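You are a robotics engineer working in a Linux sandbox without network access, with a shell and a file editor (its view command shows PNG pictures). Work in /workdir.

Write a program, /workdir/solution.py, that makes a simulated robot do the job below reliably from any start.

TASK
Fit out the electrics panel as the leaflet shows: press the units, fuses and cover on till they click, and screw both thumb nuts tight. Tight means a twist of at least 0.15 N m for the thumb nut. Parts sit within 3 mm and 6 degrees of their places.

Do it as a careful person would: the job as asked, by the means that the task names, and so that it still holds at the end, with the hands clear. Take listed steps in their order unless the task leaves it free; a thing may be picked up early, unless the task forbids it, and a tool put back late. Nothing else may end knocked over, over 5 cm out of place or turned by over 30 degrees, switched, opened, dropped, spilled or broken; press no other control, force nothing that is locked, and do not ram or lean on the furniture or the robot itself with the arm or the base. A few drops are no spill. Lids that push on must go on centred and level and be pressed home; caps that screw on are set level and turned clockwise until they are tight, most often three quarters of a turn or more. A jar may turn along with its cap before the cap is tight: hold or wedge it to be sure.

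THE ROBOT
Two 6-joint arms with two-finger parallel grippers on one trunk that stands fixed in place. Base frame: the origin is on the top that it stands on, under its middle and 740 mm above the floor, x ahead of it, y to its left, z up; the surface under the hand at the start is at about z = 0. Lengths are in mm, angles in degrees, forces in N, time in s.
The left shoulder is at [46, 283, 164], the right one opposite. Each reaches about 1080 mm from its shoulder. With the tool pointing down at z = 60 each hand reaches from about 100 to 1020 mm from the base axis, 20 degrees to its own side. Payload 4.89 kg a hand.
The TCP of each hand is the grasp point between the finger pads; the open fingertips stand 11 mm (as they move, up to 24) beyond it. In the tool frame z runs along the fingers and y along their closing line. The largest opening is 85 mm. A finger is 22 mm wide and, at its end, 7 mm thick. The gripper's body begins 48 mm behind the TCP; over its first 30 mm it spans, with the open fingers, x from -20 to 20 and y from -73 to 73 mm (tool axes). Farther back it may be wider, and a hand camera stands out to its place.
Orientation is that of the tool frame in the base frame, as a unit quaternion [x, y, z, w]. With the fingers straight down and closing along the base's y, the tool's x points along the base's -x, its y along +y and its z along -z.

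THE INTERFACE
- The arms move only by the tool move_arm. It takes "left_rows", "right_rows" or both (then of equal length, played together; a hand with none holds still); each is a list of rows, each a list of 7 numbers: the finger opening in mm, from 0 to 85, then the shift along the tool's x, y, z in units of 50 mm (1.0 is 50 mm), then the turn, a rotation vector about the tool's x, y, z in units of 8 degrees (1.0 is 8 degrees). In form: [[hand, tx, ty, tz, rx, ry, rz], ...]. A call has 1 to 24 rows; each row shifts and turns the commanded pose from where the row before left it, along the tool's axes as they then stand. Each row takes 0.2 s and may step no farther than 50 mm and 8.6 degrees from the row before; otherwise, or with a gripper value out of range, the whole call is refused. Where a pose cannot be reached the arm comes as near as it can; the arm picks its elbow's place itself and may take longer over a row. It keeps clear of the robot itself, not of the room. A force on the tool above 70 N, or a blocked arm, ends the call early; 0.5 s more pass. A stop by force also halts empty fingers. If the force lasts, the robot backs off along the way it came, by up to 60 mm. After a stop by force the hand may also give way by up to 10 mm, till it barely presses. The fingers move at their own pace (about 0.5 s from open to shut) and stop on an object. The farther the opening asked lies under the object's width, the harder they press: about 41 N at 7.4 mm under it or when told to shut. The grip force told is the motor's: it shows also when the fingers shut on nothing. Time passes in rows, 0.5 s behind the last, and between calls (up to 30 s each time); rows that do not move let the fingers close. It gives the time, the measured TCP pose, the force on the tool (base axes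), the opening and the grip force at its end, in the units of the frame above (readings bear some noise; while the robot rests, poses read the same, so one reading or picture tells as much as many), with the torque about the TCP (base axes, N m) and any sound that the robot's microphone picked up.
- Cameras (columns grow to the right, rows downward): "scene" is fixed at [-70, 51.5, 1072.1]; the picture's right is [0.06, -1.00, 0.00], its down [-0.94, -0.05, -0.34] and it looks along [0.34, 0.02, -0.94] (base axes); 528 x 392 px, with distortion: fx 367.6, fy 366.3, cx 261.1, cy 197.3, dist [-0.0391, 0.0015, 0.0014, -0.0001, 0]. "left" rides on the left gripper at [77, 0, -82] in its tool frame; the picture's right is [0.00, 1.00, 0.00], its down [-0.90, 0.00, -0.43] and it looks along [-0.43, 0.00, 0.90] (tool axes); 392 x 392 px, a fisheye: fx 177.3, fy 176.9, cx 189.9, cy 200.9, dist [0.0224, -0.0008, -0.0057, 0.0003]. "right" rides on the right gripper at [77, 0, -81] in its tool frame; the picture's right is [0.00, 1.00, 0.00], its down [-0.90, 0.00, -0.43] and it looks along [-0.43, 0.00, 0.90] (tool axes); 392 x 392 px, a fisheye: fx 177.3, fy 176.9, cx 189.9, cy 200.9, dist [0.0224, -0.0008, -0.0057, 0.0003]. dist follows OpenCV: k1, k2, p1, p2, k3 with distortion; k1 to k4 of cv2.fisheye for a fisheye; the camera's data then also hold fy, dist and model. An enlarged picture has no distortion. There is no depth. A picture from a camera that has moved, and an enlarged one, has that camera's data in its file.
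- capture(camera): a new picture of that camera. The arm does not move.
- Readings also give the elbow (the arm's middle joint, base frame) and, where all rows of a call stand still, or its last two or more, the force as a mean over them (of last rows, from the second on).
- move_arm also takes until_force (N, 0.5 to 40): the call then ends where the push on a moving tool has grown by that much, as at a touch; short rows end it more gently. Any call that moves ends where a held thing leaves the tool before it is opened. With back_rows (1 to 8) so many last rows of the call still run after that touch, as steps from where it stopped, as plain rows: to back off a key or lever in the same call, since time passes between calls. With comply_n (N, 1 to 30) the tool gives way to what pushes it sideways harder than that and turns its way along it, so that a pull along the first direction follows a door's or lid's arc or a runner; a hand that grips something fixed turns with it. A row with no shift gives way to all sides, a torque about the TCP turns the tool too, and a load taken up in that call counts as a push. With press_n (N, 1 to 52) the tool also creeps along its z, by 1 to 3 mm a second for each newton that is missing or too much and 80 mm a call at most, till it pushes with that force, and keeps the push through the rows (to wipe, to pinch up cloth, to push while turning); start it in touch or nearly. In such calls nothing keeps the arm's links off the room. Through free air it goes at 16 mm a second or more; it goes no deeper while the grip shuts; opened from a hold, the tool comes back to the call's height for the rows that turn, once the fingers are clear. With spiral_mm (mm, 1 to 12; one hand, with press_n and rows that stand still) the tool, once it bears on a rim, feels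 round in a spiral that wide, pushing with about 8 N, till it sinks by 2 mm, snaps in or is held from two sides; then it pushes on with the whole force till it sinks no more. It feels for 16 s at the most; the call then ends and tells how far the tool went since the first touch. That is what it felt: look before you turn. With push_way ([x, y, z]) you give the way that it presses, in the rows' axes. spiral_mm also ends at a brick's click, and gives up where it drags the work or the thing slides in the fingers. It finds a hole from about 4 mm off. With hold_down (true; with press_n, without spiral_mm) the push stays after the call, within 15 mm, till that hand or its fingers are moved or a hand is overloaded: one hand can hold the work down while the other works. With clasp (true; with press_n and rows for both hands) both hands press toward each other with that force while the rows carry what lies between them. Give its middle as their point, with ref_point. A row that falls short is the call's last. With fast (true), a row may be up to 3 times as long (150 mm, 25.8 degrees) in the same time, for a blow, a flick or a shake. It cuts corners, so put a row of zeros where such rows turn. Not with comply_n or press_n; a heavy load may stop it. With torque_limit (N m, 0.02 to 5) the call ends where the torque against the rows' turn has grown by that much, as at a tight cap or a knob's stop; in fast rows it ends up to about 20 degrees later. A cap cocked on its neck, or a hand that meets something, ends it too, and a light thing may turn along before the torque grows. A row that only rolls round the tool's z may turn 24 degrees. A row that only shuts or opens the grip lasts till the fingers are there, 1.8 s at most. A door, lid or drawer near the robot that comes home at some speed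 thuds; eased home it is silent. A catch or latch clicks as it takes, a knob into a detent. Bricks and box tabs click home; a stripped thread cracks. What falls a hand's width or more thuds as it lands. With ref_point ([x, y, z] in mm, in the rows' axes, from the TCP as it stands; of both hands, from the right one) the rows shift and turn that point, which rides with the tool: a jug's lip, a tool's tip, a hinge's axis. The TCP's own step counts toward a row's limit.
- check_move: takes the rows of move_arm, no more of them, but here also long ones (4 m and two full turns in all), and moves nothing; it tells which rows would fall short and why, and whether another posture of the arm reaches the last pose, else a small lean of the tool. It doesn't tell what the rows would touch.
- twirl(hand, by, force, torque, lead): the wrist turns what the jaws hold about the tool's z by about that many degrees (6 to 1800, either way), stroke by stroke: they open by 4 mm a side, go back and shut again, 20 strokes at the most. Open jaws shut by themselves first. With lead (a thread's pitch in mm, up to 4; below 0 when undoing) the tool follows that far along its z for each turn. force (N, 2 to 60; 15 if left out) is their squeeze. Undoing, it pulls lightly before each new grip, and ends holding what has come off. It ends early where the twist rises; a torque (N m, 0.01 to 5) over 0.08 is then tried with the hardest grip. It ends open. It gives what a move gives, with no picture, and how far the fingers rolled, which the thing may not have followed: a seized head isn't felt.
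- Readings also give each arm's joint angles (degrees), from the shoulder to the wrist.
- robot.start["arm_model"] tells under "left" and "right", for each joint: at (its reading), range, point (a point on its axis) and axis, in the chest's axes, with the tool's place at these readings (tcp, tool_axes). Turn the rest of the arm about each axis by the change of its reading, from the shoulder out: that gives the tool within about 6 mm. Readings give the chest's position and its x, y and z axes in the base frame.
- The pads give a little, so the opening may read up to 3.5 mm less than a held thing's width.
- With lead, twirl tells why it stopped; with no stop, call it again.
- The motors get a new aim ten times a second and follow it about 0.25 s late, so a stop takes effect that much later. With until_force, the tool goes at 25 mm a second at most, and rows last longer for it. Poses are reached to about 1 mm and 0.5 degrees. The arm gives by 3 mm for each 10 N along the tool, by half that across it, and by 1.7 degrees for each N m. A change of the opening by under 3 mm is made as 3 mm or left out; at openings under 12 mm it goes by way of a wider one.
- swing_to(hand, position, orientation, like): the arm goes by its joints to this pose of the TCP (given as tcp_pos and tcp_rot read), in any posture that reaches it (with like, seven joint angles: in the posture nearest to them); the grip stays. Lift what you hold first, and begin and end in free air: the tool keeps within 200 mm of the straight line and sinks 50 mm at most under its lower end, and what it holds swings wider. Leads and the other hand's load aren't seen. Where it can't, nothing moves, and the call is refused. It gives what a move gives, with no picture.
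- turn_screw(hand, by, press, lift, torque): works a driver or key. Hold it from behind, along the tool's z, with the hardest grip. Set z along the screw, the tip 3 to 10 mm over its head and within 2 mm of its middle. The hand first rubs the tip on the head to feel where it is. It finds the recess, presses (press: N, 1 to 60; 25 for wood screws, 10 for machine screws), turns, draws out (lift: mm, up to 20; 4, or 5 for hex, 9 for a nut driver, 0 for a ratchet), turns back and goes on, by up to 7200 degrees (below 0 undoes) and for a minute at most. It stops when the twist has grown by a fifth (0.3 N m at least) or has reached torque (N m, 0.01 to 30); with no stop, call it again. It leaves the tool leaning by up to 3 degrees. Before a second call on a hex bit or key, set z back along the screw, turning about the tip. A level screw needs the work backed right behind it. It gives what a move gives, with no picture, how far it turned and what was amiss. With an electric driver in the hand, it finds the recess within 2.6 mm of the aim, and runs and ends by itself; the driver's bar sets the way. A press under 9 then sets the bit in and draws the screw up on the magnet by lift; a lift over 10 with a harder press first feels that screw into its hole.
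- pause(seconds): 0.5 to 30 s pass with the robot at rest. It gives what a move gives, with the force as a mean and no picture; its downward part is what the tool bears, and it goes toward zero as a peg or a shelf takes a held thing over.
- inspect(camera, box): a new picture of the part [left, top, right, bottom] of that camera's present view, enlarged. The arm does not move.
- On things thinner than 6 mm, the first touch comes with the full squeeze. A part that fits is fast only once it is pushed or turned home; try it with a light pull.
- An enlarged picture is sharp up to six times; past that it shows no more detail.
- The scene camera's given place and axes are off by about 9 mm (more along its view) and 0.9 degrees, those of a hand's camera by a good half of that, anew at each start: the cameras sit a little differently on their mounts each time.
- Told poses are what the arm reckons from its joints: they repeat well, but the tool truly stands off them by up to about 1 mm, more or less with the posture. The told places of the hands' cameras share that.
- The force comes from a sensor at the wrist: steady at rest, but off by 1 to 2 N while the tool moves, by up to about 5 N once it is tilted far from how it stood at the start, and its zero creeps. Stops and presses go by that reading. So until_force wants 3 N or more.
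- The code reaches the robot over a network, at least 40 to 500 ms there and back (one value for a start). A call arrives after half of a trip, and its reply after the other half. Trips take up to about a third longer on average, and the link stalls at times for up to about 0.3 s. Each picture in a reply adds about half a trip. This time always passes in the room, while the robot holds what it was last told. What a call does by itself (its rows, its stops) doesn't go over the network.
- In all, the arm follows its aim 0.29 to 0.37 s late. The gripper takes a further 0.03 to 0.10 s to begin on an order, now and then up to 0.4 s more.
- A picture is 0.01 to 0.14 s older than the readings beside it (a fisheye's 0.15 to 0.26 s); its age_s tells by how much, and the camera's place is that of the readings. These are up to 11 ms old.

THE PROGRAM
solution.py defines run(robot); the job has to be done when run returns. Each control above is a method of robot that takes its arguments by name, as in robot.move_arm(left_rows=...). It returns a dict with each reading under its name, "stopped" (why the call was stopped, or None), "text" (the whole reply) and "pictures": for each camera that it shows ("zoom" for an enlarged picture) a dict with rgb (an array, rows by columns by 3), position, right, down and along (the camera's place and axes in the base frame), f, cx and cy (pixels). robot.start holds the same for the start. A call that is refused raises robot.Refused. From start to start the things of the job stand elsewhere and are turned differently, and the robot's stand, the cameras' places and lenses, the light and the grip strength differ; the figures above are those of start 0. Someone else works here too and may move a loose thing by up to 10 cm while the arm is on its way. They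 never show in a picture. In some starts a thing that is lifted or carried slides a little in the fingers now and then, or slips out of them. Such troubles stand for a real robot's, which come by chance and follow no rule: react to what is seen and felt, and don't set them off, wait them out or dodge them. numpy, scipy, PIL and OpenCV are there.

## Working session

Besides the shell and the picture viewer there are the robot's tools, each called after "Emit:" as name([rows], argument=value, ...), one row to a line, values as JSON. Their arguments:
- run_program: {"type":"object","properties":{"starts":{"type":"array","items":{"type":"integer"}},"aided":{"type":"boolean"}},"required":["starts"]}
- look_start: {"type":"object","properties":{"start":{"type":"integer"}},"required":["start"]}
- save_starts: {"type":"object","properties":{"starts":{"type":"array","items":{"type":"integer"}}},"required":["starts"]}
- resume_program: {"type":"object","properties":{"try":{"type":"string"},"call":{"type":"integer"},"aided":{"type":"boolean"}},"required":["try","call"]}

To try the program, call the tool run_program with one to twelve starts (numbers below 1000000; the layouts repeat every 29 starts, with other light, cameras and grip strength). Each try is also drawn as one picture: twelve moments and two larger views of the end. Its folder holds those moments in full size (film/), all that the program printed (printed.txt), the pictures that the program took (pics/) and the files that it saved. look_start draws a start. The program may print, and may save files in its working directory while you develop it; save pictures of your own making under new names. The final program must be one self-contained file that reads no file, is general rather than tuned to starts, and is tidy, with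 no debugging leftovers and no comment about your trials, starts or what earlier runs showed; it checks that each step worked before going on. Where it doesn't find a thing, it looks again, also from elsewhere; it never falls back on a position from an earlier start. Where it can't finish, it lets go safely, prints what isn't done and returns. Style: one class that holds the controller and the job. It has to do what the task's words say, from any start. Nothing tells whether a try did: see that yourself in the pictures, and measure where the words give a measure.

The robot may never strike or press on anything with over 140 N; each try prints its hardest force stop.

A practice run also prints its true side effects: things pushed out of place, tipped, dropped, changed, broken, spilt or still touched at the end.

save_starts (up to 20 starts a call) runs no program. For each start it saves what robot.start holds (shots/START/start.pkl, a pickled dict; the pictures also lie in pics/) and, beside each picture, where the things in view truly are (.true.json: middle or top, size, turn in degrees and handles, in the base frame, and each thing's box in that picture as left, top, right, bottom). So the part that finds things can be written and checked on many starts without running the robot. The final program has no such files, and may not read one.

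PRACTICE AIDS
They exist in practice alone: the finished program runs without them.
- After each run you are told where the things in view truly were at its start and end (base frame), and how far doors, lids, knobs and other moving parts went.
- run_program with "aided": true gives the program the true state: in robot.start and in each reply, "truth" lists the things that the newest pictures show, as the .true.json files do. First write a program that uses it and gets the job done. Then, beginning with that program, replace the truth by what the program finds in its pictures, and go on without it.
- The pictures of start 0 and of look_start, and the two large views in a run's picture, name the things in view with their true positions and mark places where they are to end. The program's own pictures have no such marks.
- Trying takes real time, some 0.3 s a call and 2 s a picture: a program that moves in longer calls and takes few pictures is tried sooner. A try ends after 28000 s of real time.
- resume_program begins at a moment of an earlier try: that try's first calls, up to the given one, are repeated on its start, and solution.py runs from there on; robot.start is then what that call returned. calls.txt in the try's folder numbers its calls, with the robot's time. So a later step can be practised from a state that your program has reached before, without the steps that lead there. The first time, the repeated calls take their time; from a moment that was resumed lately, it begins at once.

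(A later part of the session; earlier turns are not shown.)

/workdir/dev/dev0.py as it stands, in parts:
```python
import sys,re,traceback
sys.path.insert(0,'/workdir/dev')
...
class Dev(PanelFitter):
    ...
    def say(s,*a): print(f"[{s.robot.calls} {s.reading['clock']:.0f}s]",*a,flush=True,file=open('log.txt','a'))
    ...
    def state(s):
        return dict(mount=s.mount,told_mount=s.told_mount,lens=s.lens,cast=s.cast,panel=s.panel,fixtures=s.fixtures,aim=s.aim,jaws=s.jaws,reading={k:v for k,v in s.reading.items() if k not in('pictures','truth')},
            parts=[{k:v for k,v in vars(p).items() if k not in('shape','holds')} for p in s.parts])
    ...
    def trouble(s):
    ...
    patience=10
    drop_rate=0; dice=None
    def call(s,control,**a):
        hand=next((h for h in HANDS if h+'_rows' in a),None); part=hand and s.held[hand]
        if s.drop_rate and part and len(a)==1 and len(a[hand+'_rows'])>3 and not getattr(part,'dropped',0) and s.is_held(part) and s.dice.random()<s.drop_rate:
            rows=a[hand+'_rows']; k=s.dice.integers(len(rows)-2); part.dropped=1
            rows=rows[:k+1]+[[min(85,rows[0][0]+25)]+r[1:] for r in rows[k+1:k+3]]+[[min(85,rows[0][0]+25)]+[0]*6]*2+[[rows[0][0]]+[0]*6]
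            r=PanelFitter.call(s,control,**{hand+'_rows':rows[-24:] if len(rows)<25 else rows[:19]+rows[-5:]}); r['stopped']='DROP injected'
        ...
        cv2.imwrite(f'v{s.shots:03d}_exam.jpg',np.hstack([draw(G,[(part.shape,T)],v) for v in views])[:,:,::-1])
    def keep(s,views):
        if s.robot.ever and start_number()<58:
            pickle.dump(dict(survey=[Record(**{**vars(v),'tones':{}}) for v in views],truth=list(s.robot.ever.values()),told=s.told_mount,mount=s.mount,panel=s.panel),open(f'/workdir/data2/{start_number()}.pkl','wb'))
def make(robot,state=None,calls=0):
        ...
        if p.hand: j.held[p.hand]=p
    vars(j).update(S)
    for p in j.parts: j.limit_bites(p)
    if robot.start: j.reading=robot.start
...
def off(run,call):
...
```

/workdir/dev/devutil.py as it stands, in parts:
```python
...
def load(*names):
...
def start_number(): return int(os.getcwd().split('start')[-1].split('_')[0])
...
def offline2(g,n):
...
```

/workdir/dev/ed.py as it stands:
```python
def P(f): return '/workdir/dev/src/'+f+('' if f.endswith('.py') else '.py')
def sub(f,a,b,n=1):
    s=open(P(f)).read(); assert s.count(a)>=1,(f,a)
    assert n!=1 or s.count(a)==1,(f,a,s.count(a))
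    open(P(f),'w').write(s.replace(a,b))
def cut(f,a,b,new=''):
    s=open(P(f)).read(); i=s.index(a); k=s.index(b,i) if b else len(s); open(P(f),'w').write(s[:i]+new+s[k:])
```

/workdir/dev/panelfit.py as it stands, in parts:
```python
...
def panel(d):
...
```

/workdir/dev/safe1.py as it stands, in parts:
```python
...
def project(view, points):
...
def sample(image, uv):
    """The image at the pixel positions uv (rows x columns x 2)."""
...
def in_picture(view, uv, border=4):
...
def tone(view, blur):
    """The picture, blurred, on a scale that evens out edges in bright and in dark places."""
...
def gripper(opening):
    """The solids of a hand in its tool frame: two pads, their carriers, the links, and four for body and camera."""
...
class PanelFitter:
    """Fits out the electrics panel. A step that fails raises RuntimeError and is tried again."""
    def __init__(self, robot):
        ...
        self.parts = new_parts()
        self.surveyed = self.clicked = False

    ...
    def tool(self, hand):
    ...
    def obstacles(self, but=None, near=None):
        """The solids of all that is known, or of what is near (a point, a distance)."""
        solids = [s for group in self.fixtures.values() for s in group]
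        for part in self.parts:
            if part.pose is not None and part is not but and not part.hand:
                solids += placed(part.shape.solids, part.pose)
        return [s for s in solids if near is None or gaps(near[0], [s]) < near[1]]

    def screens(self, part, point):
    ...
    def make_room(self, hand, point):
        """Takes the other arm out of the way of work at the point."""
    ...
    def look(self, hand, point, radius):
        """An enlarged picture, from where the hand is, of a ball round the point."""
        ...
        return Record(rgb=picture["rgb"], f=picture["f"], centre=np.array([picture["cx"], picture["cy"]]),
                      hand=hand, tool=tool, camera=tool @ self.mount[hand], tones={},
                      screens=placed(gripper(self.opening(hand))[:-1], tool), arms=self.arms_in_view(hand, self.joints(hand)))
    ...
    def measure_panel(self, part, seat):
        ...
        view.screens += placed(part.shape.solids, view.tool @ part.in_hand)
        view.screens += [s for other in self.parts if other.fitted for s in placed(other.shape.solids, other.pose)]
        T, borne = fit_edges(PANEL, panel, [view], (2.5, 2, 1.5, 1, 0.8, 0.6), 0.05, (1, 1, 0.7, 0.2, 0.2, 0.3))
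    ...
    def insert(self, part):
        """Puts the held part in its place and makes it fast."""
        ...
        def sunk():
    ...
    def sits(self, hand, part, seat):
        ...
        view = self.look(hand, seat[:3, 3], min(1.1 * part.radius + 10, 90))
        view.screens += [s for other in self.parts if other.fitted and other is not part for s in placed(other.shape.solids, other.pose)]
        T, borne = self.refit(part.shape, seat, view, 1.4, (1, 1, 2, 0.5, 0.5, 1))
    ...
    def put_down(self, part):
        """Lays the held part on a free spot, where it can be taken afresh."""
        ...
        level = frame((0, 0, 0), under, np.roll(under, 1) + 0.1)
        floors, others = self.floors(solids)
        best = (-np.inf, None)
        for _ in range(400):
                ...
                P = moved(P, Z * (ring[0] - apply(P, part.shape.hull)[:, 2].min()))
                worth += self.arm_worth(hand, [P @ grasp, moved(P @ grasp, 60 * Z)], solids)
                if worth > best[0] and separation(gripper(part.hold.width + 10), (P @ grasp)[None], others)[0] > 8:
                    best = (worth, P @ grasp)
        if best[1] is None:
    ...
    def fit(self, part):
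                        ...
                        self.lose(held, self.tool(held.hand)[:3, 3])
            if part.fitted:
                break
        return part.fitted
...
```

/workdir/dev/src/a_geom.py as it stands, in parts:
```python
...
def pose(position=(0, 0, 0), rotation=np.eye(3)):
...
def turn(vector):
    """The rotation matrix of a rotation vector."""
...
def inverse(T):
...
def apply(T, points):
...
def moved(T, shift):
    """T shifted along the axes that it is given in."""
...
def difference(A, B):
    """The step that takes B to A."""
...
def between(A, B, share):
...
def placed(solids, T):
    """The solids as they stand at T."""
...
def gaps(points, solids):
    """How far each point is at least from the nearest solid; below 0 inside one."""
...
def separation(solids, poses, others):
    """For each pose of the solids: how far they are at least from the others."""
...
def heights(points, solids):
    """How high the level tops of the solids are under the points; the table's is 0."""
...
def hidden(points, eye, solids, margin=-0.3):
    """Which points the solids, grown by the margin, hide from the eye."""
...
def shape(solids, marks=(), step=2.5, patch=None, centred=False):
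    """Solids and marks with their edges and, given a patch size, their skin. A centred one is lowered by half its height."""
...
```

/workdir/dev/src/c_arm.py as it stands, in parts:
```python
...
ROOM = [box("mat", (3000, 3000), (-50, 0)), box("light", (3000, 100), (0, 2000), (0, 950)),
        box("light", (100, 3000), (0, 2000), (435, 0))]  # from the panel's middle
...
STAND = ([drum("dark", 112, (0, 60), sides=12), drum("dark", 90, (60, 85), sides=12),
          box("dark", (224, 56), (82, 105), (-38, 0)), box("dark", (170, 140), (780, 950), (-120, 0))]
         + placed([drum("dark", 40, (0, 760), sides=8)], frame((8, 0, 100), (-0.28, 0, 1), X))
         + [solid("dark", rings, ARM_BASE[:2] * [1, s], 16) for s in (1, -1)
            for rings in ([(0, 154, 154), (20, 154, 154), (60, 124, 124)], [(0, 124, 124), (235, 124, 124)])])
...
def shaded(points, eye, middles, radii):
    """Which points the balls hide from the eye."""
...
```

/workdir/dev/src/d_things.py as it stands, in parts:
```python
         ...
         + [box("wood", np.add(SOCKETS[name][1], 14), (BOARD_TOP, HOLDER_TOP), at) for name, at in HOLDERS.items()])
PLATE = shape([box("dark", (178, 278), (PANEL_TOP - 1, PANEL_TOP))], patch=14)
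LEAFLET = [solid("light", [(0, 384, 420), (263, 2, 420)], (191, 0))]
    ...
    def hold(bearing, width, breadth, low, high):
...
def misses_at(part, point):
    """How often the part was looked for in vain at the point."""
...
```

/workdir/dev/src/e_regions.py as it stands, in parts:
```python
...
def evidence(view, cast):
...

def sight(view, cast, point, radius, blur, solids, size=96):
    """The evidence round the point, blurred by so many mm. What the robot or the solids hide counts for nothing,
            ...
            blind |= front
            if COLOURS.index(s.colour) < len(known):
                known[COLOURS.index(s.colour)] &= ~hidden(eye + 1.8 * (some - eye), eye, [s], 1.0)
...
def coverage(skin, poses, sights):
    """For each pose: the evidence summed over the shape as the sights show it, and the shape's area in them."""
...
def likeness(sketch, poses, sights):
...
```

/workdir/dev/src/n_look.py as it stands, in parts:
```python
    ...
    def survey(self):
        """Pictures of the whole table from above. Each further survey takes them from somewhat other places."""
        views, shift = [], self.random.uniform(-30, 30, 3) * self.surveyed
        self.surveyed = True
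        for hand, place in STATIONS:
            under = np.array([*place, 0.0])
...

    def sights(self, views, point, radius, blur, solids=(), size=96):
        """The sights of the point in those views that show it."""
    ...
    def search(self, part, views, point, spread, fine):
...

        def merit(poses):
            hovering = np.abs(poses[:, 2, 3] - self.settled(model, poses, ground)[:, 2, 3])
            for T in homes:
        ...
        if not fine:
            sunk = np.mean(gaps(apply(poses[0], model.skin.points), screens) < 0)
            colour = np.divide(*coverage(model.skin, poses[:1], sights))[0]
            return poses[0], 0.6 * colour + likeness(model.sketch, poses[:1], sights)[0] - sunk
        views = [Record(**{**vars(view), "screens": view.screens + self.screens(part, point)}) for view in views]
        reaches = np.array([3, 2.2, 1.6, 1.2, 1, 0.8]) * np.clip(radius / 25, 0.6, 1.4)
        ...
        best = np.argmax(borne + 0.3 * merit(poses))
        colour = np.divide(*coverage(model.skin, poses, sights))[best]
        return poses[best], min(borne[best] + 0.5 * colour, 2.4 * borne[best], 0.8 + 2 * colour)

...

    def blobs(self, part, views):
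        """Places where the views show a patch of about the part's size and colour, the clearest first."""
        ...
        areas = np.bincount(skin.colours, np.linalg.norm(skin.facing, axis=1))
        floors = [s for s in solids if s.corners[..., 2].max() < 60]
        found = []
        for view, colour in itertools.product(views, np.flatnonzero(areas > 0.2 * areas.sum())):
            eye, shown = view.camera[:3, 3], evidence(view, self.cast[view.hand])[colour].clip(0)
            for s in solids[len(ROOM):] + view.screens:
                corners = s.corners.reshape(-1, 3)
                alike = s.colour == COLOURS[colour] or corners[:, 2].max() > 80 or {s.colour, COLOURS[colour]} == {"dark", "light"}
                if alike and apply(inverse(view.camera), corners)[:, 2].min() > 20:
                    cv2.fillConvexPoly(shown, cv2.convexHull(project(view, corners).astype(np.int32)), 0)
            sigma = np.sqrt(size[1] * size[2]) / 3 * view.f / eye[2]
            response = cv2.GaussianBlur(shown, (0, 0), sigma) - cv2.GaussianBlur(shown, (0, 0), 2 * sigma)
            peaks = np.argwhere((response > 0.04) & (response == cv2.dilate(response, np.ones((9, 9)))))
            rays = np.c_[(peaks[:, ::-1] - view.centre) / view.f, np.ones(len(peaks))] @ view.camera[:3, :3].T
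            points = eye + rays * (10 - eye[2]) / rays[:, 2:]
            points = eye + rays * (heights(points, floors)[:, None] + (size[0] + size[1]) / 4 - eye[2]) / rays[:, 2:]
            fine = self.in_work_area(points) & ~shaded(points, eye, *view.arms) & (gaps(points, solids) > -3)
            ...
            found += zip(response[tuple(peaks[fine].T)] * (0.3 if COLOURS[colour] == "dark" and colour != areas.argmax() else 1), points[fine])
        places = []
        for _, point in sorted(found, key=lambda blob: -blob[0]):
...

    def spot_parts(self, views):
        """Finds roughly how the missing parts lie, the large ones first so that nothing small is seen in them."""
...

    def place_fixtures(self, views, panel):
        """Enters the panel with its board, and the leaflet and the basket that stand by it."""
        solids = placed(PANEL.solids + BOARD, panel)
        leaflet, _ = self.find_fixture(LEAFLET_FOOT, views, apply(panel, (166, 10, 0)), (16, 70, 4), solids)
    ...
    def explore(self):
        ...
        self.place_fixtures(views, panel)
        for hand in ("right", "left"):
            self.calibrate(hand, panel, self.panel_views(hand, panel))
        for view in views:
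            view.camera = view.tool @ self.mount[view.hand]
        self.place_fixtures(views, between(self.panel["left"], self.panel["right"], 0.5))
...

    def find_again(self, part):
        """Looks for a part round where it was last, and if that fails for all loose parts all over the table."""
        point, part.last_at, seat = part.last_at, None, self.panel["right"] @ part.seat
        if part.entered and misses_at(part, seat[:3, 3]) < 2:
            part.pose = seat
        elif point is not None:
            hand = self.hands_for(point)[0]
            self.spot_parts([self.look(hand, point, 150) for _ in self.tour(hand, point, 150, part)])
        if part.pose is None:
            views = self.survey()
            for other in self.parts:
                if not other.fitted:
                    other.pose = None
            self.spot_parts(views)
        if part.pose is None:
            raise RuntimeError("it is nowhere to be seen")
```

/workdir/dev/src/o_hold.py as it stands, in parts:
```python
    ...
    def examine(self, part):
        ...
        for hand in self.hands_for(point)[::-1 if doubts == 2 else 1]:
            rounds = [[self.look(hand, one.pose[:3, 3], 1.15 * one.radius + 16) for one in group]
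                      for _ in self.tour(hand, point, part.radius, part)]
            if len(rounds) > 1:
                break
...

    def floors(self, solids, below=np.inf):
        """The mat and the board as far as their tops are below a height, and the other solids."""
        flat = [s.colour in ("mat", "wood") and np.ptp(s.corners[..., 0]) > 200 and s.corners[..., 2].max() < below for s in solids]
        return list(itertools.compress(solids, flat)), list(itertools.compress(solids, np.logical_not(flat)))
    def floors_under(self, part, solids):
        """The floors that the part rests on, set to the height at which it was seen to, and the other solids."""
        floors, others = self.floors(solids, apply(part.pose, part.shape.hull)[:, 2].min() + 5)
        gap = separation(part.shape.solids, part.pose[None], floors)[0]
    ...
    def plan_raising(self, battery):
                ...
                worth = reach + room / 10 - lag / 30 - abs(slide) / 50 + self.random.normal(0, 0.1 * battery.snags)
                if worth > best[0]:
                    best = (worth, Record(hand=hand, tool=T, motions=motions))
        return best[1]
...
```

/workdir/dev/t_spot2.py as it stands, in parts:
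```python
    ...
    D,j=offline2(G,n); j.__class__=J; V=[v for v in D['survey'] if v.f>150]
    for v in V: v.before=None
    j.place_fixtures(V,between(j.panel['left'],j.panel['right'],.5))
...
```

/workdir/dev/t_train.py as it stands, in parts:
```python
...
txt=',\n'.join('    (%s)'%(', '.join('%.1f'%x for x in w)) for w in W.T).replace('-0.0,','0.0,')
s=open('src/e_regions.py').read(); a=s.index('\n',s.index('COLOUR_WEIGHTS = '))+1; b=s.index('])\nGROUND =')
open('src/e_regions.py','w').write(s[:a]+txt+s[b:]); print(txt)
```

```bash
cd /workdir/dev; python - <<'EOF'
from ed import *
sub('e_regions','''def sight(view,''','''def silhouette(view, solids):
    """Which pixels the solids cover, as far as they are wholly before the camera."""
    mask = np.zeros(view.rgb.shape[:2], np.uint8)
    for corners in (s.corners.reshape(-1, 3) for s in solids):
        if apply(inverse(view.camera), corners)[:, 2].min() > 20:
            cv2.fillConvexPoly(mask, cv2.convexHull(project(view, corners).astype(np.int32)), 1)
    return mask > 0


def rays_to_height(view, pixels, height):
    """The points at that height which the pixels show."""
    rays = np.insert((pixels - view.centre) / view.f, 2, 1, axis=-1) @ view.camera[:3, :3].T
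    return view.camera[:3, 3] + rays * (height - view.camera[2, 3]) / rays[..., 2:]


def novelty(view, before):
    """For each pixel: how surely (0 to 1) it differs from an earlier view that was taken from the same place."""
    pixels = np.stack(np.meshgrid(*map(np.arange, view.rgb.shape[1::-1])), -1).astype(float)
    uv, now = project(before, rays_to_height(view, pixels, PANEL_TOP)), tone(view, 1.4)
    then = sample(tone(before, 1.4), uv)
    gap = now - then
    then += np.median(gap, (0, 1))
    near = np.ones((3, 3))
    gap = np.linalg.norm(np.maximum(now - cv2.dilate(then, near), cv2.erode(then, near) - now).clip(0), axis=2)
    return np.float32(gap ** 4 / (gap ** 4 + 0.09 ** 4) * in_picture(before, uv, 0))


def changes(view, before, cast, solids):
    """The view with evidence only for what has come since the earlier one, other than the solids."""
    new, plain = novelty(view, before), evidence(view, cast)
    maps = new * (0.5 + 0.5 * plain) + (1 - new) * np.minimum(plain, 0)
    for s in solids:
        covered = cv2.dilate(np.uint8(silhouette(view, [s])), np.ones((5, 5))) > 0
        for colour, one, own in zip(COLOURS, maps, plain):
            one[covered] = np.minimum(one, np.minimum(own, 0) if alike(colour, s.colour) else own)[covered]
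    return Record(**{**vars(view), "tones": {"evidence": maps}, "compared": True})


def alike(one, other):
    """Whether two colours may be taken for each other."""
    return one == other or {one, other} == {"dark", "light"}


def sight(view,''')
sub('e_regions','''            if COLOURS.index(s.colour) < len(known):''','''            if COLOURS.index(s.colour) < len(known) and not view.compared:''')
sub('m_move','''hand=hand, tool=tool, camera=tool @ self.mount[hand], tones={},''','''hand=hand, tool=tool, camera=tool @ self.mount[hand], ball=(point, radius), tones={}, compared=False,''')
sub('m_move','''        self.surveyed = self.clicked = False''','''        self.first_views, self.clicked = [], False''')
sub('m_move','''        solids = [s for group in self.fixtures.values() for s in group]
        for part in self.parts:
            if part.pose is not None and part is not but and not part.hand:
                solids += placed(part.shape.solids, part.pose)
        return [s for s in solids if near is None or gaps(near[0], [s]) < near[1]]
''','''        solids = sum(self.fixtures.values(), []) + self.solids_of(part for part in self.parts if part is not but)
        return [s for s in solids if near is None or gaps(near[0], [s]) < near[1]]

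    def solids_of(self, parts):
        """The solids of those parts that are known to lie somewhere."""
        return [s for part in parts if part.pose is not None and not part.hand for s in placed(part.shape.solids, part.pose)]
''')
sub('p_fit','''        view.screens += [s for other in self.parts if other.fitted for s in placed(other.shape.solids, other.pose)]''','''        view.screens += self.solids_of(other for other in self.parts if other.fitted)''')
sub('p_fit','''        view.screens += [s for other in self.parts if other.fitted and other is not part for s in placed(other.shape.solids, other.pose)]''','''        view.screens += self.solids_of(other for other in self.parts if other.fitted and other is not part)''')
sub('n_look','''        views, shift = [], self.random.uniform(-30, 30, 3) * self.surveyed
        self.surveyed = True
''','''        views, shift = [], self.random.uniform(-30, 30, 3) * bool(self.cast)
''')
sub('n_look','''    def sights(self,''','''    def compare(self, part, earlier):
        """Takes some of the first views again, to see what has come since and is not another part."""
        views, others = [], self.solids_of(other for other in self.parts if other is not part)
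        for before in earlier:
            hand = before.hand
            self.make_room(hand, before.tool[:3, 3])
            if np.abs(difference(before.tool, self.tool(hand))).max() > 2:
                self.go(hand, before.tool, 85, exact=1.0)
            views.append(changes(self.look(hand, *before.ball), before, self.cast[hand], others))
        return views

    def first_views_of(self, point, hand, count):
        """Of the hand's first views, so many that show the point best, in the order in which they were taken."""
        tall = [s for s in self.obstacles(near=(point, 200)) if gaps(point, [s]) > 4]
        views = [view for view in self.first_views if view.hand == hand and in_picture(view, project(view, point), 25)
                 and not hidden(point[None], view.camera[:3, 3], tall + view.screens)[0]]
        return [views[i] for i in sorted(np.argsort([np.linalg.norm(view.ball[0] - point) + view.ball[1] for view in views])[:count])]

    def on_panel(self, point, margin):
        return gaps(point * [1, 1, 0] + Z * (PANEL_TOP - 5), placed(BOARD[:1], self.panel["right"])) < margin

    def sights(self,''')
cut('n_look','''        floors = [s for s in solids if s.corners[..., 2].max() < 60]
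        found = []''','''        places = []''','''        found = []
        for view, colour in itertools.product(views, np.flatnonzero(areas > 0.2 * areas.sum())):
            eye, name = view.camera[:3, 3], COLOURS[colour]
            masks = [s for s in solids[len(ROOM):] if alike(s.colour, name) and not view.compared]
            masks += view.screens + STAND + self.fixtures["basket"] + self.fixtures["leaflet"]
            shown = evidence(view, self.cast[view.hand])[colour].clip(0) * ~silhouette(view, masks)
            sigma = np.sqrt(size[1] * size[2]) / 3 * view.f / eye[2]
            response = cv2.GaussianBlur(shown, (0, 0), sigma) - cv2.GaussianBlur(shown, (0, 0), 2 * sigma)
            peaks = np.argwhere((response > 0.04) & (response == cv2.dilate(response, np.ones((9, 9)))))
            points = self.resting_places(part, view, peaks[:, ::-1], solids)
            fine = self.in_work_area(points) & ~shaded(points, eye, *view.arms)
            fine &= ~hidden(points, eye, self.fixtures["basket"] + self.fixtures["leaflet"], 3.0)
            found += zip(response[tuple(peaks[fine].T)] * (0.3 if name == "dark" and colour != areas.argmax() else 1), points[fine])
''')
sub('n_look','''    def blobs(self,''','''    def resting_places(self, part, view, pixels, solids):
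        """Where the part's middle is if it shows at these pixels and rests on something."""
        clearance = np.sort(part.shape.size)[:2].mean() / 2
        points = np.array([rays_to_height(view, pixels, height + clearance) for height in range(130, -1, -2)])
        grounded = heights(points, [s for s in solids if s.corners[..., 2].max() < 130]) >= points[..., 2] - clearance - 0.1
        return points[grounded.argmax(0), np.arange(len(pixels))]

    def blobs(self,''')
sub('n_look','''        for hand in ("right", "left"):
            self.calibrate(hand, panel, self.panel_views(hand, panel))
        for view in views:
''','''        self.first_views = list(views)
        for hand in ("right", "left"):
            pairs = self.panel_views(hand, panel)
            self.calibrate(hand, panel, pairs)
            self.first_views += sum(pairs, [])
        for view in self.first_views:
''')
cut('n_look','''    def spot_parts(self''','''    def place_fixtures''','''    def spot(self, part, views):
        """Finds roughly how the part lies, if the views show it."""
        best = 0.3
        for point in self.blobs(part, views)[:6]:
            T, quality = self.search(part, views, point, 3 + part.radius / 4, fine=False)
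            quality -= 0.2 * misses_at(part, point)
            if quality > best:
                best, part.pose, part.examined = quality, T, False
        self.note_spot(part, best)

    def spot_parts(self, views):
        """Looks for the missing parts, the large ones first so that nothing small is seen in them."""
        for part in sorted(self.parts, key=lambda part: -np.sort(part.shape.size)[1:].prod()):
            if part.pose is None:
                self.spot(part, views)

''')
s=open('src/n_look.py').read(); s=s[:s.index('    def find_again')]+'''    def find_again(self, part):
        """Looks for a part round where it was last, and if that fails all over the table. One that has been carried
        may lie on the dark panel, where it is best seen as a change."""
        point, part.last_at, seat = part.last_at, None, self.panel["right"] @ part.seat
        if part.entered and misses_at(part, seat[:3, 3]) < 2:
            part.pose = seat
        elif point is not None:
            hand = self.hands_for(point)[0]
            if part.picks and self.on_panel(point, 70):
                self.spot(part, self.compare(part, [view for view in self.first_views[2 * len(STATIONS):] if view.hand == hand]))
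            if part.pose is None:
                self.spot_parts([self.look(hand, point, 150) for _ in self.tour(hand, point, 150, part)])
        if part.pose is None and part.snags % 3 != 2:
            self.spot(part, self.compare(part, self.first_views))
        if part.pose is None:
            views = self.survey()
            for other in self.parts:
                if not other.fitted:
                    other.pose = None
            self.spot_parts(views)
        if part.pose is None:
            raise RuntimeError("it is nowhere to be seen")
'''; open('src/n_look.py','w').write(s)
sub('n_look','''        colour = np.divide(*coverage(model.skin, poses, sights))[best]
        return poses[best], min(borne[best] + 0.5 * colour, 2.4 * borne[best], 0.8 + 2 * colour)''','''        colour = np.divide(*coverage(model.skin, poses, sights))[best]
        return poses[best], min(borne[best] + 0.5 * colour, 2.4 * borne[best], 0.8 + 2 * colour) - 2 * sunk(poses[best])''')
sub('n_look','''            sunk = np.mean(gaps(apply(poses[0], model.skin.points), screens) < 0)
''','')
sub('n_look','''likeness(model.sketch, poses[:1], sights)[0] - sunk
''','''likeness(model.sketch, poses[:1], sights)[0] - 1.5 * sunk(poses[0])
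''')
sub('n_look','''        def merit(poses):
            hovering''','''        def sunk(T):
            at_home = any(np.linalg.norm((T - home)[:3, 3]) < 6 for home in homes)
            return 0.0 if at_home else np.mean(gaps(apply(T, model.skin.points), screens) < -3 * fine)

        def merit(poses):
            hovering''')
sub('o_hold','''            rounds = [[self.look(hand, one.pose[:3, 3], 1.15 * one.radius + 16) for one in group]
                      for _ in self.tour(hand, point, part.radius, part)]
''','''            if self.on_panel(point, 0) and doubts != 1 and not part.entered:
                part.pose, rough = None, part.pose
                rounds = [[view] * len(group) for view in self.compare(part, self.first_views_of(point, hand, 4))]
                part.pose = rough
            else:
                rounds = [[self.look(hand, one.pose[:3, 3], 1.15 * one.radius + 16) for one in group]
                          for _ in self.tour(hand, point, part.radius, part)]
''')
sub('o_hold','''                part.pose, rough = None, part.pose
''','')
sub('o_hold','''                part.pose = rough
''','')
sub('o_hold','self.first_views_of(point, hand, 4)','self.first_views_of(part, hand, 4)')
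sub('n_look','''    def first_views_of(self, point, hand, count):
        """Of the hand's first views, so many that show the point best, in the order in which they were taken."""
        tall = [s for s in self.obstacles(near=(point, 200)) if gaps(point, [s]) > 4]
''','''    def first_views_of(self, part, hand, count):
        """Of the hand's first views, so many that show the part's place best, in the order in which they were taken."""
        point = part.pose[:3, 3]
        tall = self.obstacles(but=part, near=(point, 200))
''')
sub('n_look','hidden(point[None], view.camera[:3, 3], tall + view.screens)','hidden(point[None] + 5 * Z, view.camera[:3, 3], tall + view.screens)')
sub('o_hold','''        """The mat and the board as far as their tops are below a height, and the other solids."""
        flat = [s.colour in ("mat", "wood") and np.ptp(s.corners[..., 0]) > 200 and s.corners[..., 2].max() < below for s in solids]''','''        """The mat, the board and the panel as far as their tops are below a height, and the other solids."""
        flat = [np.ptp(s.corners[..., :2], axis=(0, 1)).min() > 175 and s.corners[..., 2].max() < below for s in solids]''')
sub('o_hold','def floors(self, solids, below=np.inf)','def floors(self, solids, below=PANEL_TOP + 1)')
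sub('o_hold','self.floors(solids, apply(part.pose, part.shape.hull)[:, 2].min() + 5)','self.floors(solids, min(apply(part.pose, part.shape.hull)[:, 2].min() + 5, PANEL_TOP + 1))')
sub('p_fit','floors, others = self.floors(solids)\n','floors, others = self.floors(solids, BOARD_TOP + 1)\n')
sub('d_things','''PLATE = shape''','''TRAY_WALLS = [box("dark", size, (PANEL_TOP, TRAY_TOP), np.add(TRAY, np.multiply(at, side))) for side in (1, -1)
              for size, at in (((3.2, 121.2), (25.5, 0)), ((54.2, 3.2), (0, 59)))]
STRUCTURE = [s for s in PANEL.solids if s.colour == "light"] + TRAY_WALLS + BOARD
PLATE = shape''')
sub('n_look','solids = placed(PANEL.solids + BOARD, panel)','solids = placed(STRUCTURE, panel)')
EOF
grep -n "ROOM = " -A3 src/c_arm.py; cat stub_drop.py; grep -n "class Spy" -A22 devutil.py
```

```text
20:ROOM = [box("mat", (3000, 3000), (-50, 0)), box("light", (3000, 100), (0, 2000), (0, 950)),
21-        box("light", (100, 3000), (0, 2000), (435, 0))]  # from the panel's middle
22-UNSEEN = [box("dark", (800, 1400), (0, 160), (600, 0)), box("dark", (500, 1000), (0, 275), (750, 0))]
23-STAND = ([drum("dark", 112, (0, 60), sides=12), drum("dark", 90, (60, 85), sides=12),
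import sys; sys.path.insert(0,'/workdir/dev')
from dev0 import *
def run(robot):
    j=make(robot); j.drop_rate=0.22; j.dice=np.random.default_rng(start_number()); j.patience=40
    try: j.do_job()
    except SystemExit as e: print(e)
19:class Spy:
20-    """wraps the robot and keeps the newest truth"""
21-    def __init__(s,robot): s.r=robot; s.start=robot.start; s.Refused=robot.Refused; s.truth=None; s.calls=0; s.ever={}
22-    def __getattr__(s,k):
23-        f=getattr(s.r,k)
24-        def g(**a):
25-            r=f(**a); s.calls+=1
26-            if r.get('truth'):
27-                s.truth=r['truth']; L=s.truth['things'] if isinstance(s.truth,dict) else s.truth
28-                for t in L:
29-                    if any(k in t['name'] for k in ('basket','board','leaflet')) and 'centre' in t:
30-                        o=s.ever.get((t['name'],))
31-                        if o and max(abs(a-b) for a,b in zip(o['centre'],t['centre']))>0.9: print(f"[{s.calls}] STOP moved",t['name'],o['centre'],t['centre'],file=open('log.txt','a'))
32-                    if 'centre' in t: s.ever[(t['name'],)+(tuple(round(c/40) for c in t['centre']) if 'nut' in t['name'] else ())]=t
33-            return r
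34-        return g
35-def offline(g,n):
36-    import numpy as np
37-    D=pickle.load(open(f'/workdir/data/{n}.pkl','rb')); j=g['PanelFitter'].__new__(g['PanelFitter'])
38-    j.random=np.random.default_rng(0); j.told_mount=D['told']; j.mount=dict(D['told']); j.panel={}; j.parts=g['new_parts'](); j.fixtures={'room':g['ROOM']+g['STAND']}
39-    j.cast={h:g['colour_cast']([v for v in D['survey'] if v.hand==h]) for h in g['HANDS']}
40-    D['all']=D['survey']+[v for h in D['cal'] for p in D['cal'][h] for v in p]+[v for t,V in D['close'] for v in V]
41-    f=f'/workdir/data/cal{n}.pk'
```

```bash
cd /workdir/dev; python - <<'EOF'
s=open('dev0.py').read()
s=s.replace("        return dict(mount=s.mount,","        if not getattr(s,'first_file',None) and s.first_views:\n            s.first_file=os.path.abspath('first.pk'); pickle.dump([Record(**{**vars(v),'tones':{}}) for v in s.first_views],open(s.first_file,'wb'))\n        return dict(first_file=getattr(s,'first_file',None),mount=s.mount,")
s=s.replace("    vars(j).update(S)\n","    vars(j).update(S); j.first_views=pickle.load(open(S['first_file'],'rb')) if S.get('first_file') else []\n")
s=s.replace("import sys,re,","import os,sys,re,")
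s=s.replace("""        if s.drop_rate and part and len(a)==1 and len(a[hand+'_rows'])>3 and not getattr(part,'dropped',0) and s.is_held(part) and s.dice.random()<s.drop_rate:
            rows=a[hand+'_rows']; k=s.dice.integers(len(rows)-2); part.dropped=1
""","""        ks=[]
        if s.drop_rate and part and len(a)==1 and len(a[hand+'_rows'])>3 and not getattr(part,'dropped',0) and s.is_held(part):
            T=s.aim[hand]
            for k,r in enumerate(a[hand+'_rows'][:-2]):
                T=T@pose(np.array(r[1:4])*50,turn(np.array(r[4:])*8))
                if not s.panel_only or s.on_panel(T[:3,3],0): ks.append(k)
            if ks and s.panel_only: part.dropped=1
        if ks and s.dice.random()<s.drop_rate:
            rows=a[hand+'_rows']; k=ks[s.dice.integers(len(ks))]; part.dropped=1
""")
s=s.replace("    drop_rate=0; dice=None","    drop_rate=0; dice=None; panel_only=False")
s=s.replace("    def keep(s,views):","""    def compare(s,part,earlier):
        V=PanelFitter.compare(s,part,earlier); s.shots+=1
        pickle.dump((s.state(),[Record(**{**vars(v),'tones':{}}) for v in V],[next(i for i,f in enumerate(s.first_views) if f is b) for b in earlier],s.parts.index(part) if 0 else [p is part for p in s.parts].index(True),list(s.robot.ever.values())),open(f'cmp{s.shots:03d}.pk','wb')); s.say('compared',len(V),f'cmp{s.shots}')
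        return V
    def keep(s,views):""")
s=s.replace("s.parts.index(part) if 0 else ","").replace("if s.robot.ever and start_number()<58:","if s.robot.ever and start_number()<58 and not os.path.exists(f'/workdir/data2/{start_number()}.pkl'):")
open('dev0.py','w').write(s)
s=open('t_spot2.py').read().replace("v.before=None","v.compared=False"); open('t_spot2.py','w').write(s)
EOF
sed 's/j.drop_rate=0.22/j.drop_rate=0.4; j.panel_only=True/; s/patience=40/patience=24/' stub_drop.py > stub_drop2.py; cp stub_drop2.py ../solution.py
(python t_spot2.py 0 1 2 3 4 5 6 7 8 9 10 > /tmp/o1 2>&1 &  python t_spot2.py 11 12 13 14 15 16 17 18 19 21 25 > /tmp/o2 2>&1; wait); cat /tmp/o1 /tmp/o2; grep -E "battery|relay" ../runs/045_start6/log.txt | grep -v NONE | sed -n 8,40p | cut -c1-150
```

```text
3 flasher 115 0.63
3 relay 649 0.45
3 thumb nut 625 0.63
ignitio 0.91/1.02 regulat 0.40/0.57 flasher 0.57/0.74 relay 0.87/1.04 red fus 0.71/0.90 blue fu 0.73/0.98 yellow  0.65/0.98 green f 0.60/0.77 cover 0.90/1.07 battery 0.69/0.87 clamp b 0.89/0.94 thumb n 0.76/1.17
15 flasher 11 0.63
18 thumb nut 8 0.86
19 thumb nut 9 1.29
ignitio 1.00/1.08 regulat 0.45/0.58 flasher 0.60/0.84 relay 0.78/1.01 red fus 0.60/0.95 blue fu 0.57/0.90 yellow  0.68/1.00 green f 0.71/0.90 cover 0.88/1.06 battery 0.62/0.78 clamp b 0.87/0.96 thumb n 0.84/1.19
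[400 778s] spot relay 0.54 [507.2 257.9  28.5] err 371
[411 816s] exam battery left q0.96 [487. 225.  58.] err [ 1.3 -0.8 -0.2] tilt 0.1/0 v37
[411 816s] exam relay left q0.71 [482. 235.  30.] err [176.5 288.3 -20. ] tilt 16.8/104 v38
[648 1256s] spot relay 0.4 [508.1 257.5  28.6] err 371
[659 1291s] exam battery left q0.96 [487. 225.  58.] err [ 1.4 -0.9 -0.3] tilt 0.1/0 v39
[659 1291s] exam relay left q0.63 [491. 232.  39.] err [185.2 285.3 -11.3] tilt 22.3/104 v40
[665 1308s] exam battery left q1.03 [487. 225.  58.] err [ 0.8 -0.9 -0.2] tilt 0.2/0 v41
[670 1315s] pre battery left b0.70 [ 0.9  0.7 -0. ] [-0.1 -0.1  0.2] err [ 0.3  0.1 -0.2] tilt 0.1/0 v42
[678 1326s] held battery left b0.68 [0.2 0.  0.4] [-0.  -0.2 -0.1] err [0.6 0.2 0.4] tilt 0.5/0 v43
[730 1424s] spot battery 0.87 [ 375.5 -449.4   30.4] err 2
[760 1480s] spot battery 0.83 [ 374.5 -455.5   22.3] err 11
[760 1480s] spot relay 0.32 [152.7   9.4  17.4] err 169
[768 1515s] exam relay left q0.06 [156.   8.  20.] err [-149.9   61.   -30. ] tilt 25.3/104 v44
[803 1572s] spot battery 0.83 [ 374.1 -448.6   34.1] err 4
[832 1630s] spot battery 0.78 [ 375.9 -451.6   29.4] err 4
[862 1688s] spot battery 0.74 [ 375.5 -448.3   30.4] err 1
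[891 1747s] spot battery 0.76 [ 373.5 -449.    26.7] err 4
[922 1808s] spot battery 0.87 [ 377.1 -453.9   24.6] err 8
[952 1868s] spot battery 0.72 [ 376.4 -452.5   41.2] err 12
[981 1923s] spot battery 0.74 [ 380.7 -451.    48.7] err 20
[1010 1985s] spot battery 0.8 [ 377.3 -450.3   30.1] err 3
[1040 2044s] spot battery 0.77 [ 376.3 -451.9   41.3] err 12
```

```bash
cd /workdir/dev; awk -F'[][ ]' '$2>=670 && $2<=700' ../runs/045_start6/log.txt | cut -c1-170; cat > t_c5.py <<'EOF'
from devutil import *
G=load(); globals().update(G); np.set_printoptions(suppress=True,precision=2,linewidth=200); rows=[]
class J(PanelFitter):
    def note_spot(s,part,q): print(part.name,round(q,2),part.pose is not None and part.pose[:3,3].round())
for n in (3,):
    D,j=offline2(G,n); j.__class__=J; V=[v for v in D['survey'] if v.f>150]
    for v in V: v.compared=False
    j.place_fixtures(V,between(j.panel['left'],j.panel['right'],.5)); p=j.parts[2]
    for i in (9,8,10,0,1): j.spot(j.parts[i],V)
    print([(pt.round(),round(j.search(p,V,pt,3+p.radius/4,False)[1],2)) for pt in j.blobs(p,V)[:8]], j.panel['left'][:3,3])
EOF
python t_c5.py
```

```text
[670 1315s] pre battery left b0.70 [ 0.9  0.7 -0. ] [-0.1 -0.1  0.2] err [ 0.3  0.1 -0.2] tilt 0.1/0 v42
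[673 1321s] close_on off [-0.3 -1.3  0.  -0.2  0.3  0.1] F [ 0.7 -1.6  0.4] M [0.21, 0.07, 0.03] op 60.0 ['head pan, tilt: [5.9, 64.3]']
[678 1326s] held battery left b0.68 [0.2 0.  0.4] [-0.  -0.2 -0.1] err [0.6 0.2 0.4] tilt 0.5/0 v43
[678 1326s] saved 
[686 1349s] saved 
[695 1367s] exam relay NONE
[695 1367s] TROUBLE RuntimeError('it was not made out from close by') | advance examine 
[695 1367s] saved 
battery 0.87 [436. 146.  61.]
cover 1.21 [ 233. -410.   25.]
clamp bar 0.94 [348. 117.  26.]
ignition unit 0.91 [ 438. -370.   38.]
regulator 0.57 [ 518. -434.   26.]
[(array([ 346., -492.,   27.]), np.float64(0.58)), (array([ 435., -427.,   27.]), np.float64(-0.36)), (array([ 348., -425.,   27.]), np.float64(0.13)), (array([209., 291.,  15.]), np.float64(-0.39)), (array([ 377., -395.,   27.]), np.float64(0.63)), (array([251., 235.,  15.]), np.float64(0.2)), (array([152., 237.,  15.]), np.float64(0.16)), (array([ 439., -369.,   79.]), np.float64(-0.09))] [ 363.01 -144.59    0.  ]
```

```bash
cd /workdir/runs/045_start6; grep -E "^ *(67[89]|68[0-9])\b" calls.txt | cut -c1-230; cd /workdir/dev; python - <<'EOF'
from dev0 import *
for c in (678,686):
    j=off('045_start6',c); b=j.parts[9]; print(b.pose.round(2), b.in_hand.round(2), j.panel['left'][:3,3], j.tool('left')[:3,3])
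print([(p.name,p.pose[:3,3].round()) for p in j.parts if p.pose is not None and not p.fitted])
EOF
```

```text
678 1326.7 s inspect
679 1333.3 s move_arm
680 1335.2 s move_arm
681 1341.0 s move_arm
682 1342.5 s move_arm
683 1343.8 s move_arm
684 1346.5 s move_arm
685 1347.9 s move_arm
686 1349.4 s move_arm
687 1353.6 s move_arm
688 1354.9 s move_arm
689 1356.4 s move_arm
[[ -0.4   0.9   0.  486.2]
 [ -0.9  -0.4   0.  226.1]
 [  0.    0.    1.   57.8]
 [  0.    0.    0.    1. ]] [[-0.  -1.   0.   0.2]
 [-1.   0.  -0.   0. ]
 [ 0.  -0.  -1.  48.2]
 [ 0.   0.   0.   1. ]] [363.4 -45.3   0. ] [486.5 224.1 158.8]
[[  -0.1   -1.     0.   373.8]
 [   1.    -0.1   -0.  -296.8]
 [   0.     0.     1.    67.6]
 [   0.     0.     0.     1. ]] [[-0.  -1.   0.   0.2]
 [-1.   0.  -0.   0. ]
 [ 0.  -0.  -1.  48.2]
 [ 0.   0.   0.   1. ]] [363.4 -45.3   0. ] [ 373.8 -297.6  151. ]
[('relay', array([491., 232.,  39.])), ('red fuse', array([160., -67.,   2.])), ('blue fuse', array([217.,  41.,  14.])), ('yellow fuse', array([240.,  90.,  17.])), ('green fuse', array([142., 334.,   5.])), ('cover', array([ 234., -309.,   32.])), ('battery', array([ 374., -297.,   68.])), ('clamp bar', array([347., 215.,  28.])), ('thumb nut', array([167., 213.,   6.])), ('thumb nut', array([153.,   6.,   6.]))]
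```

```bash
cd /workdir/dev; python - <<'EOF'
from ed import *
sub('p_fit','''            if worth > best[0]:
                P = pointing_down''','''            if worth > best[0] and place[0] > 150:
                P = pointing_down''')
sub('p_fit','''                worth += self.arm_worth(hand, [P @ grasp, moved(P @ grasp, 60 * Z)], solids)
                if worth > best[0] and separation(gripper(part.hold.width + 10), (P @ grasp)[None], others)[0] > 8:
''','''                room = separation(part.shape.solids + placed(gripper(part.hold.width + 10), grasp), P[None], others)[0]
                worth += self.arm_worth(hand, [P @ grasp, moved(P @ grasp, 60 * Z)], solids) + min(room - 25, 0) / 15
                if worth > best[0] and room > 8:
''')
sub('n_look','''        for point in self.blobs(part, views)[:6]:''','''        for rank, point in enumerate(self.blobs(part, views)[:6]):''')
sub('n_look','''quality -= 0.2 * misses_at(part, point)''','''quality -= 0.2 * misses_at(part, point) + 0.02 * rank''')
sub('q_job','''            if part.fitted:
                break''','''            if part.fitted or part.snags > 13:
                break''')
EOF
python - <<'EOF'
import sys; sys.path.insert(0,'/workdir/dev')
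from dev0 import *
class Stop(Exception): pass
j=off('045_start6',678); b=j.parts[9]; j.parts[3].pose=None
def go(h,T,*a,**k): print(T[:3,3]); raise Stop
j.go=go; j.make_room=lambda *a:None
for i in range(3):
    try: j.put_down(b)
    except Stop: pass
    except RuntimeError as e: print(e)
EOF
```

```text
[ 163.5 -162.6  150.7]
[ 165.6 -135.9  150.7]
[ 166.8 -152.3  150.7]
```

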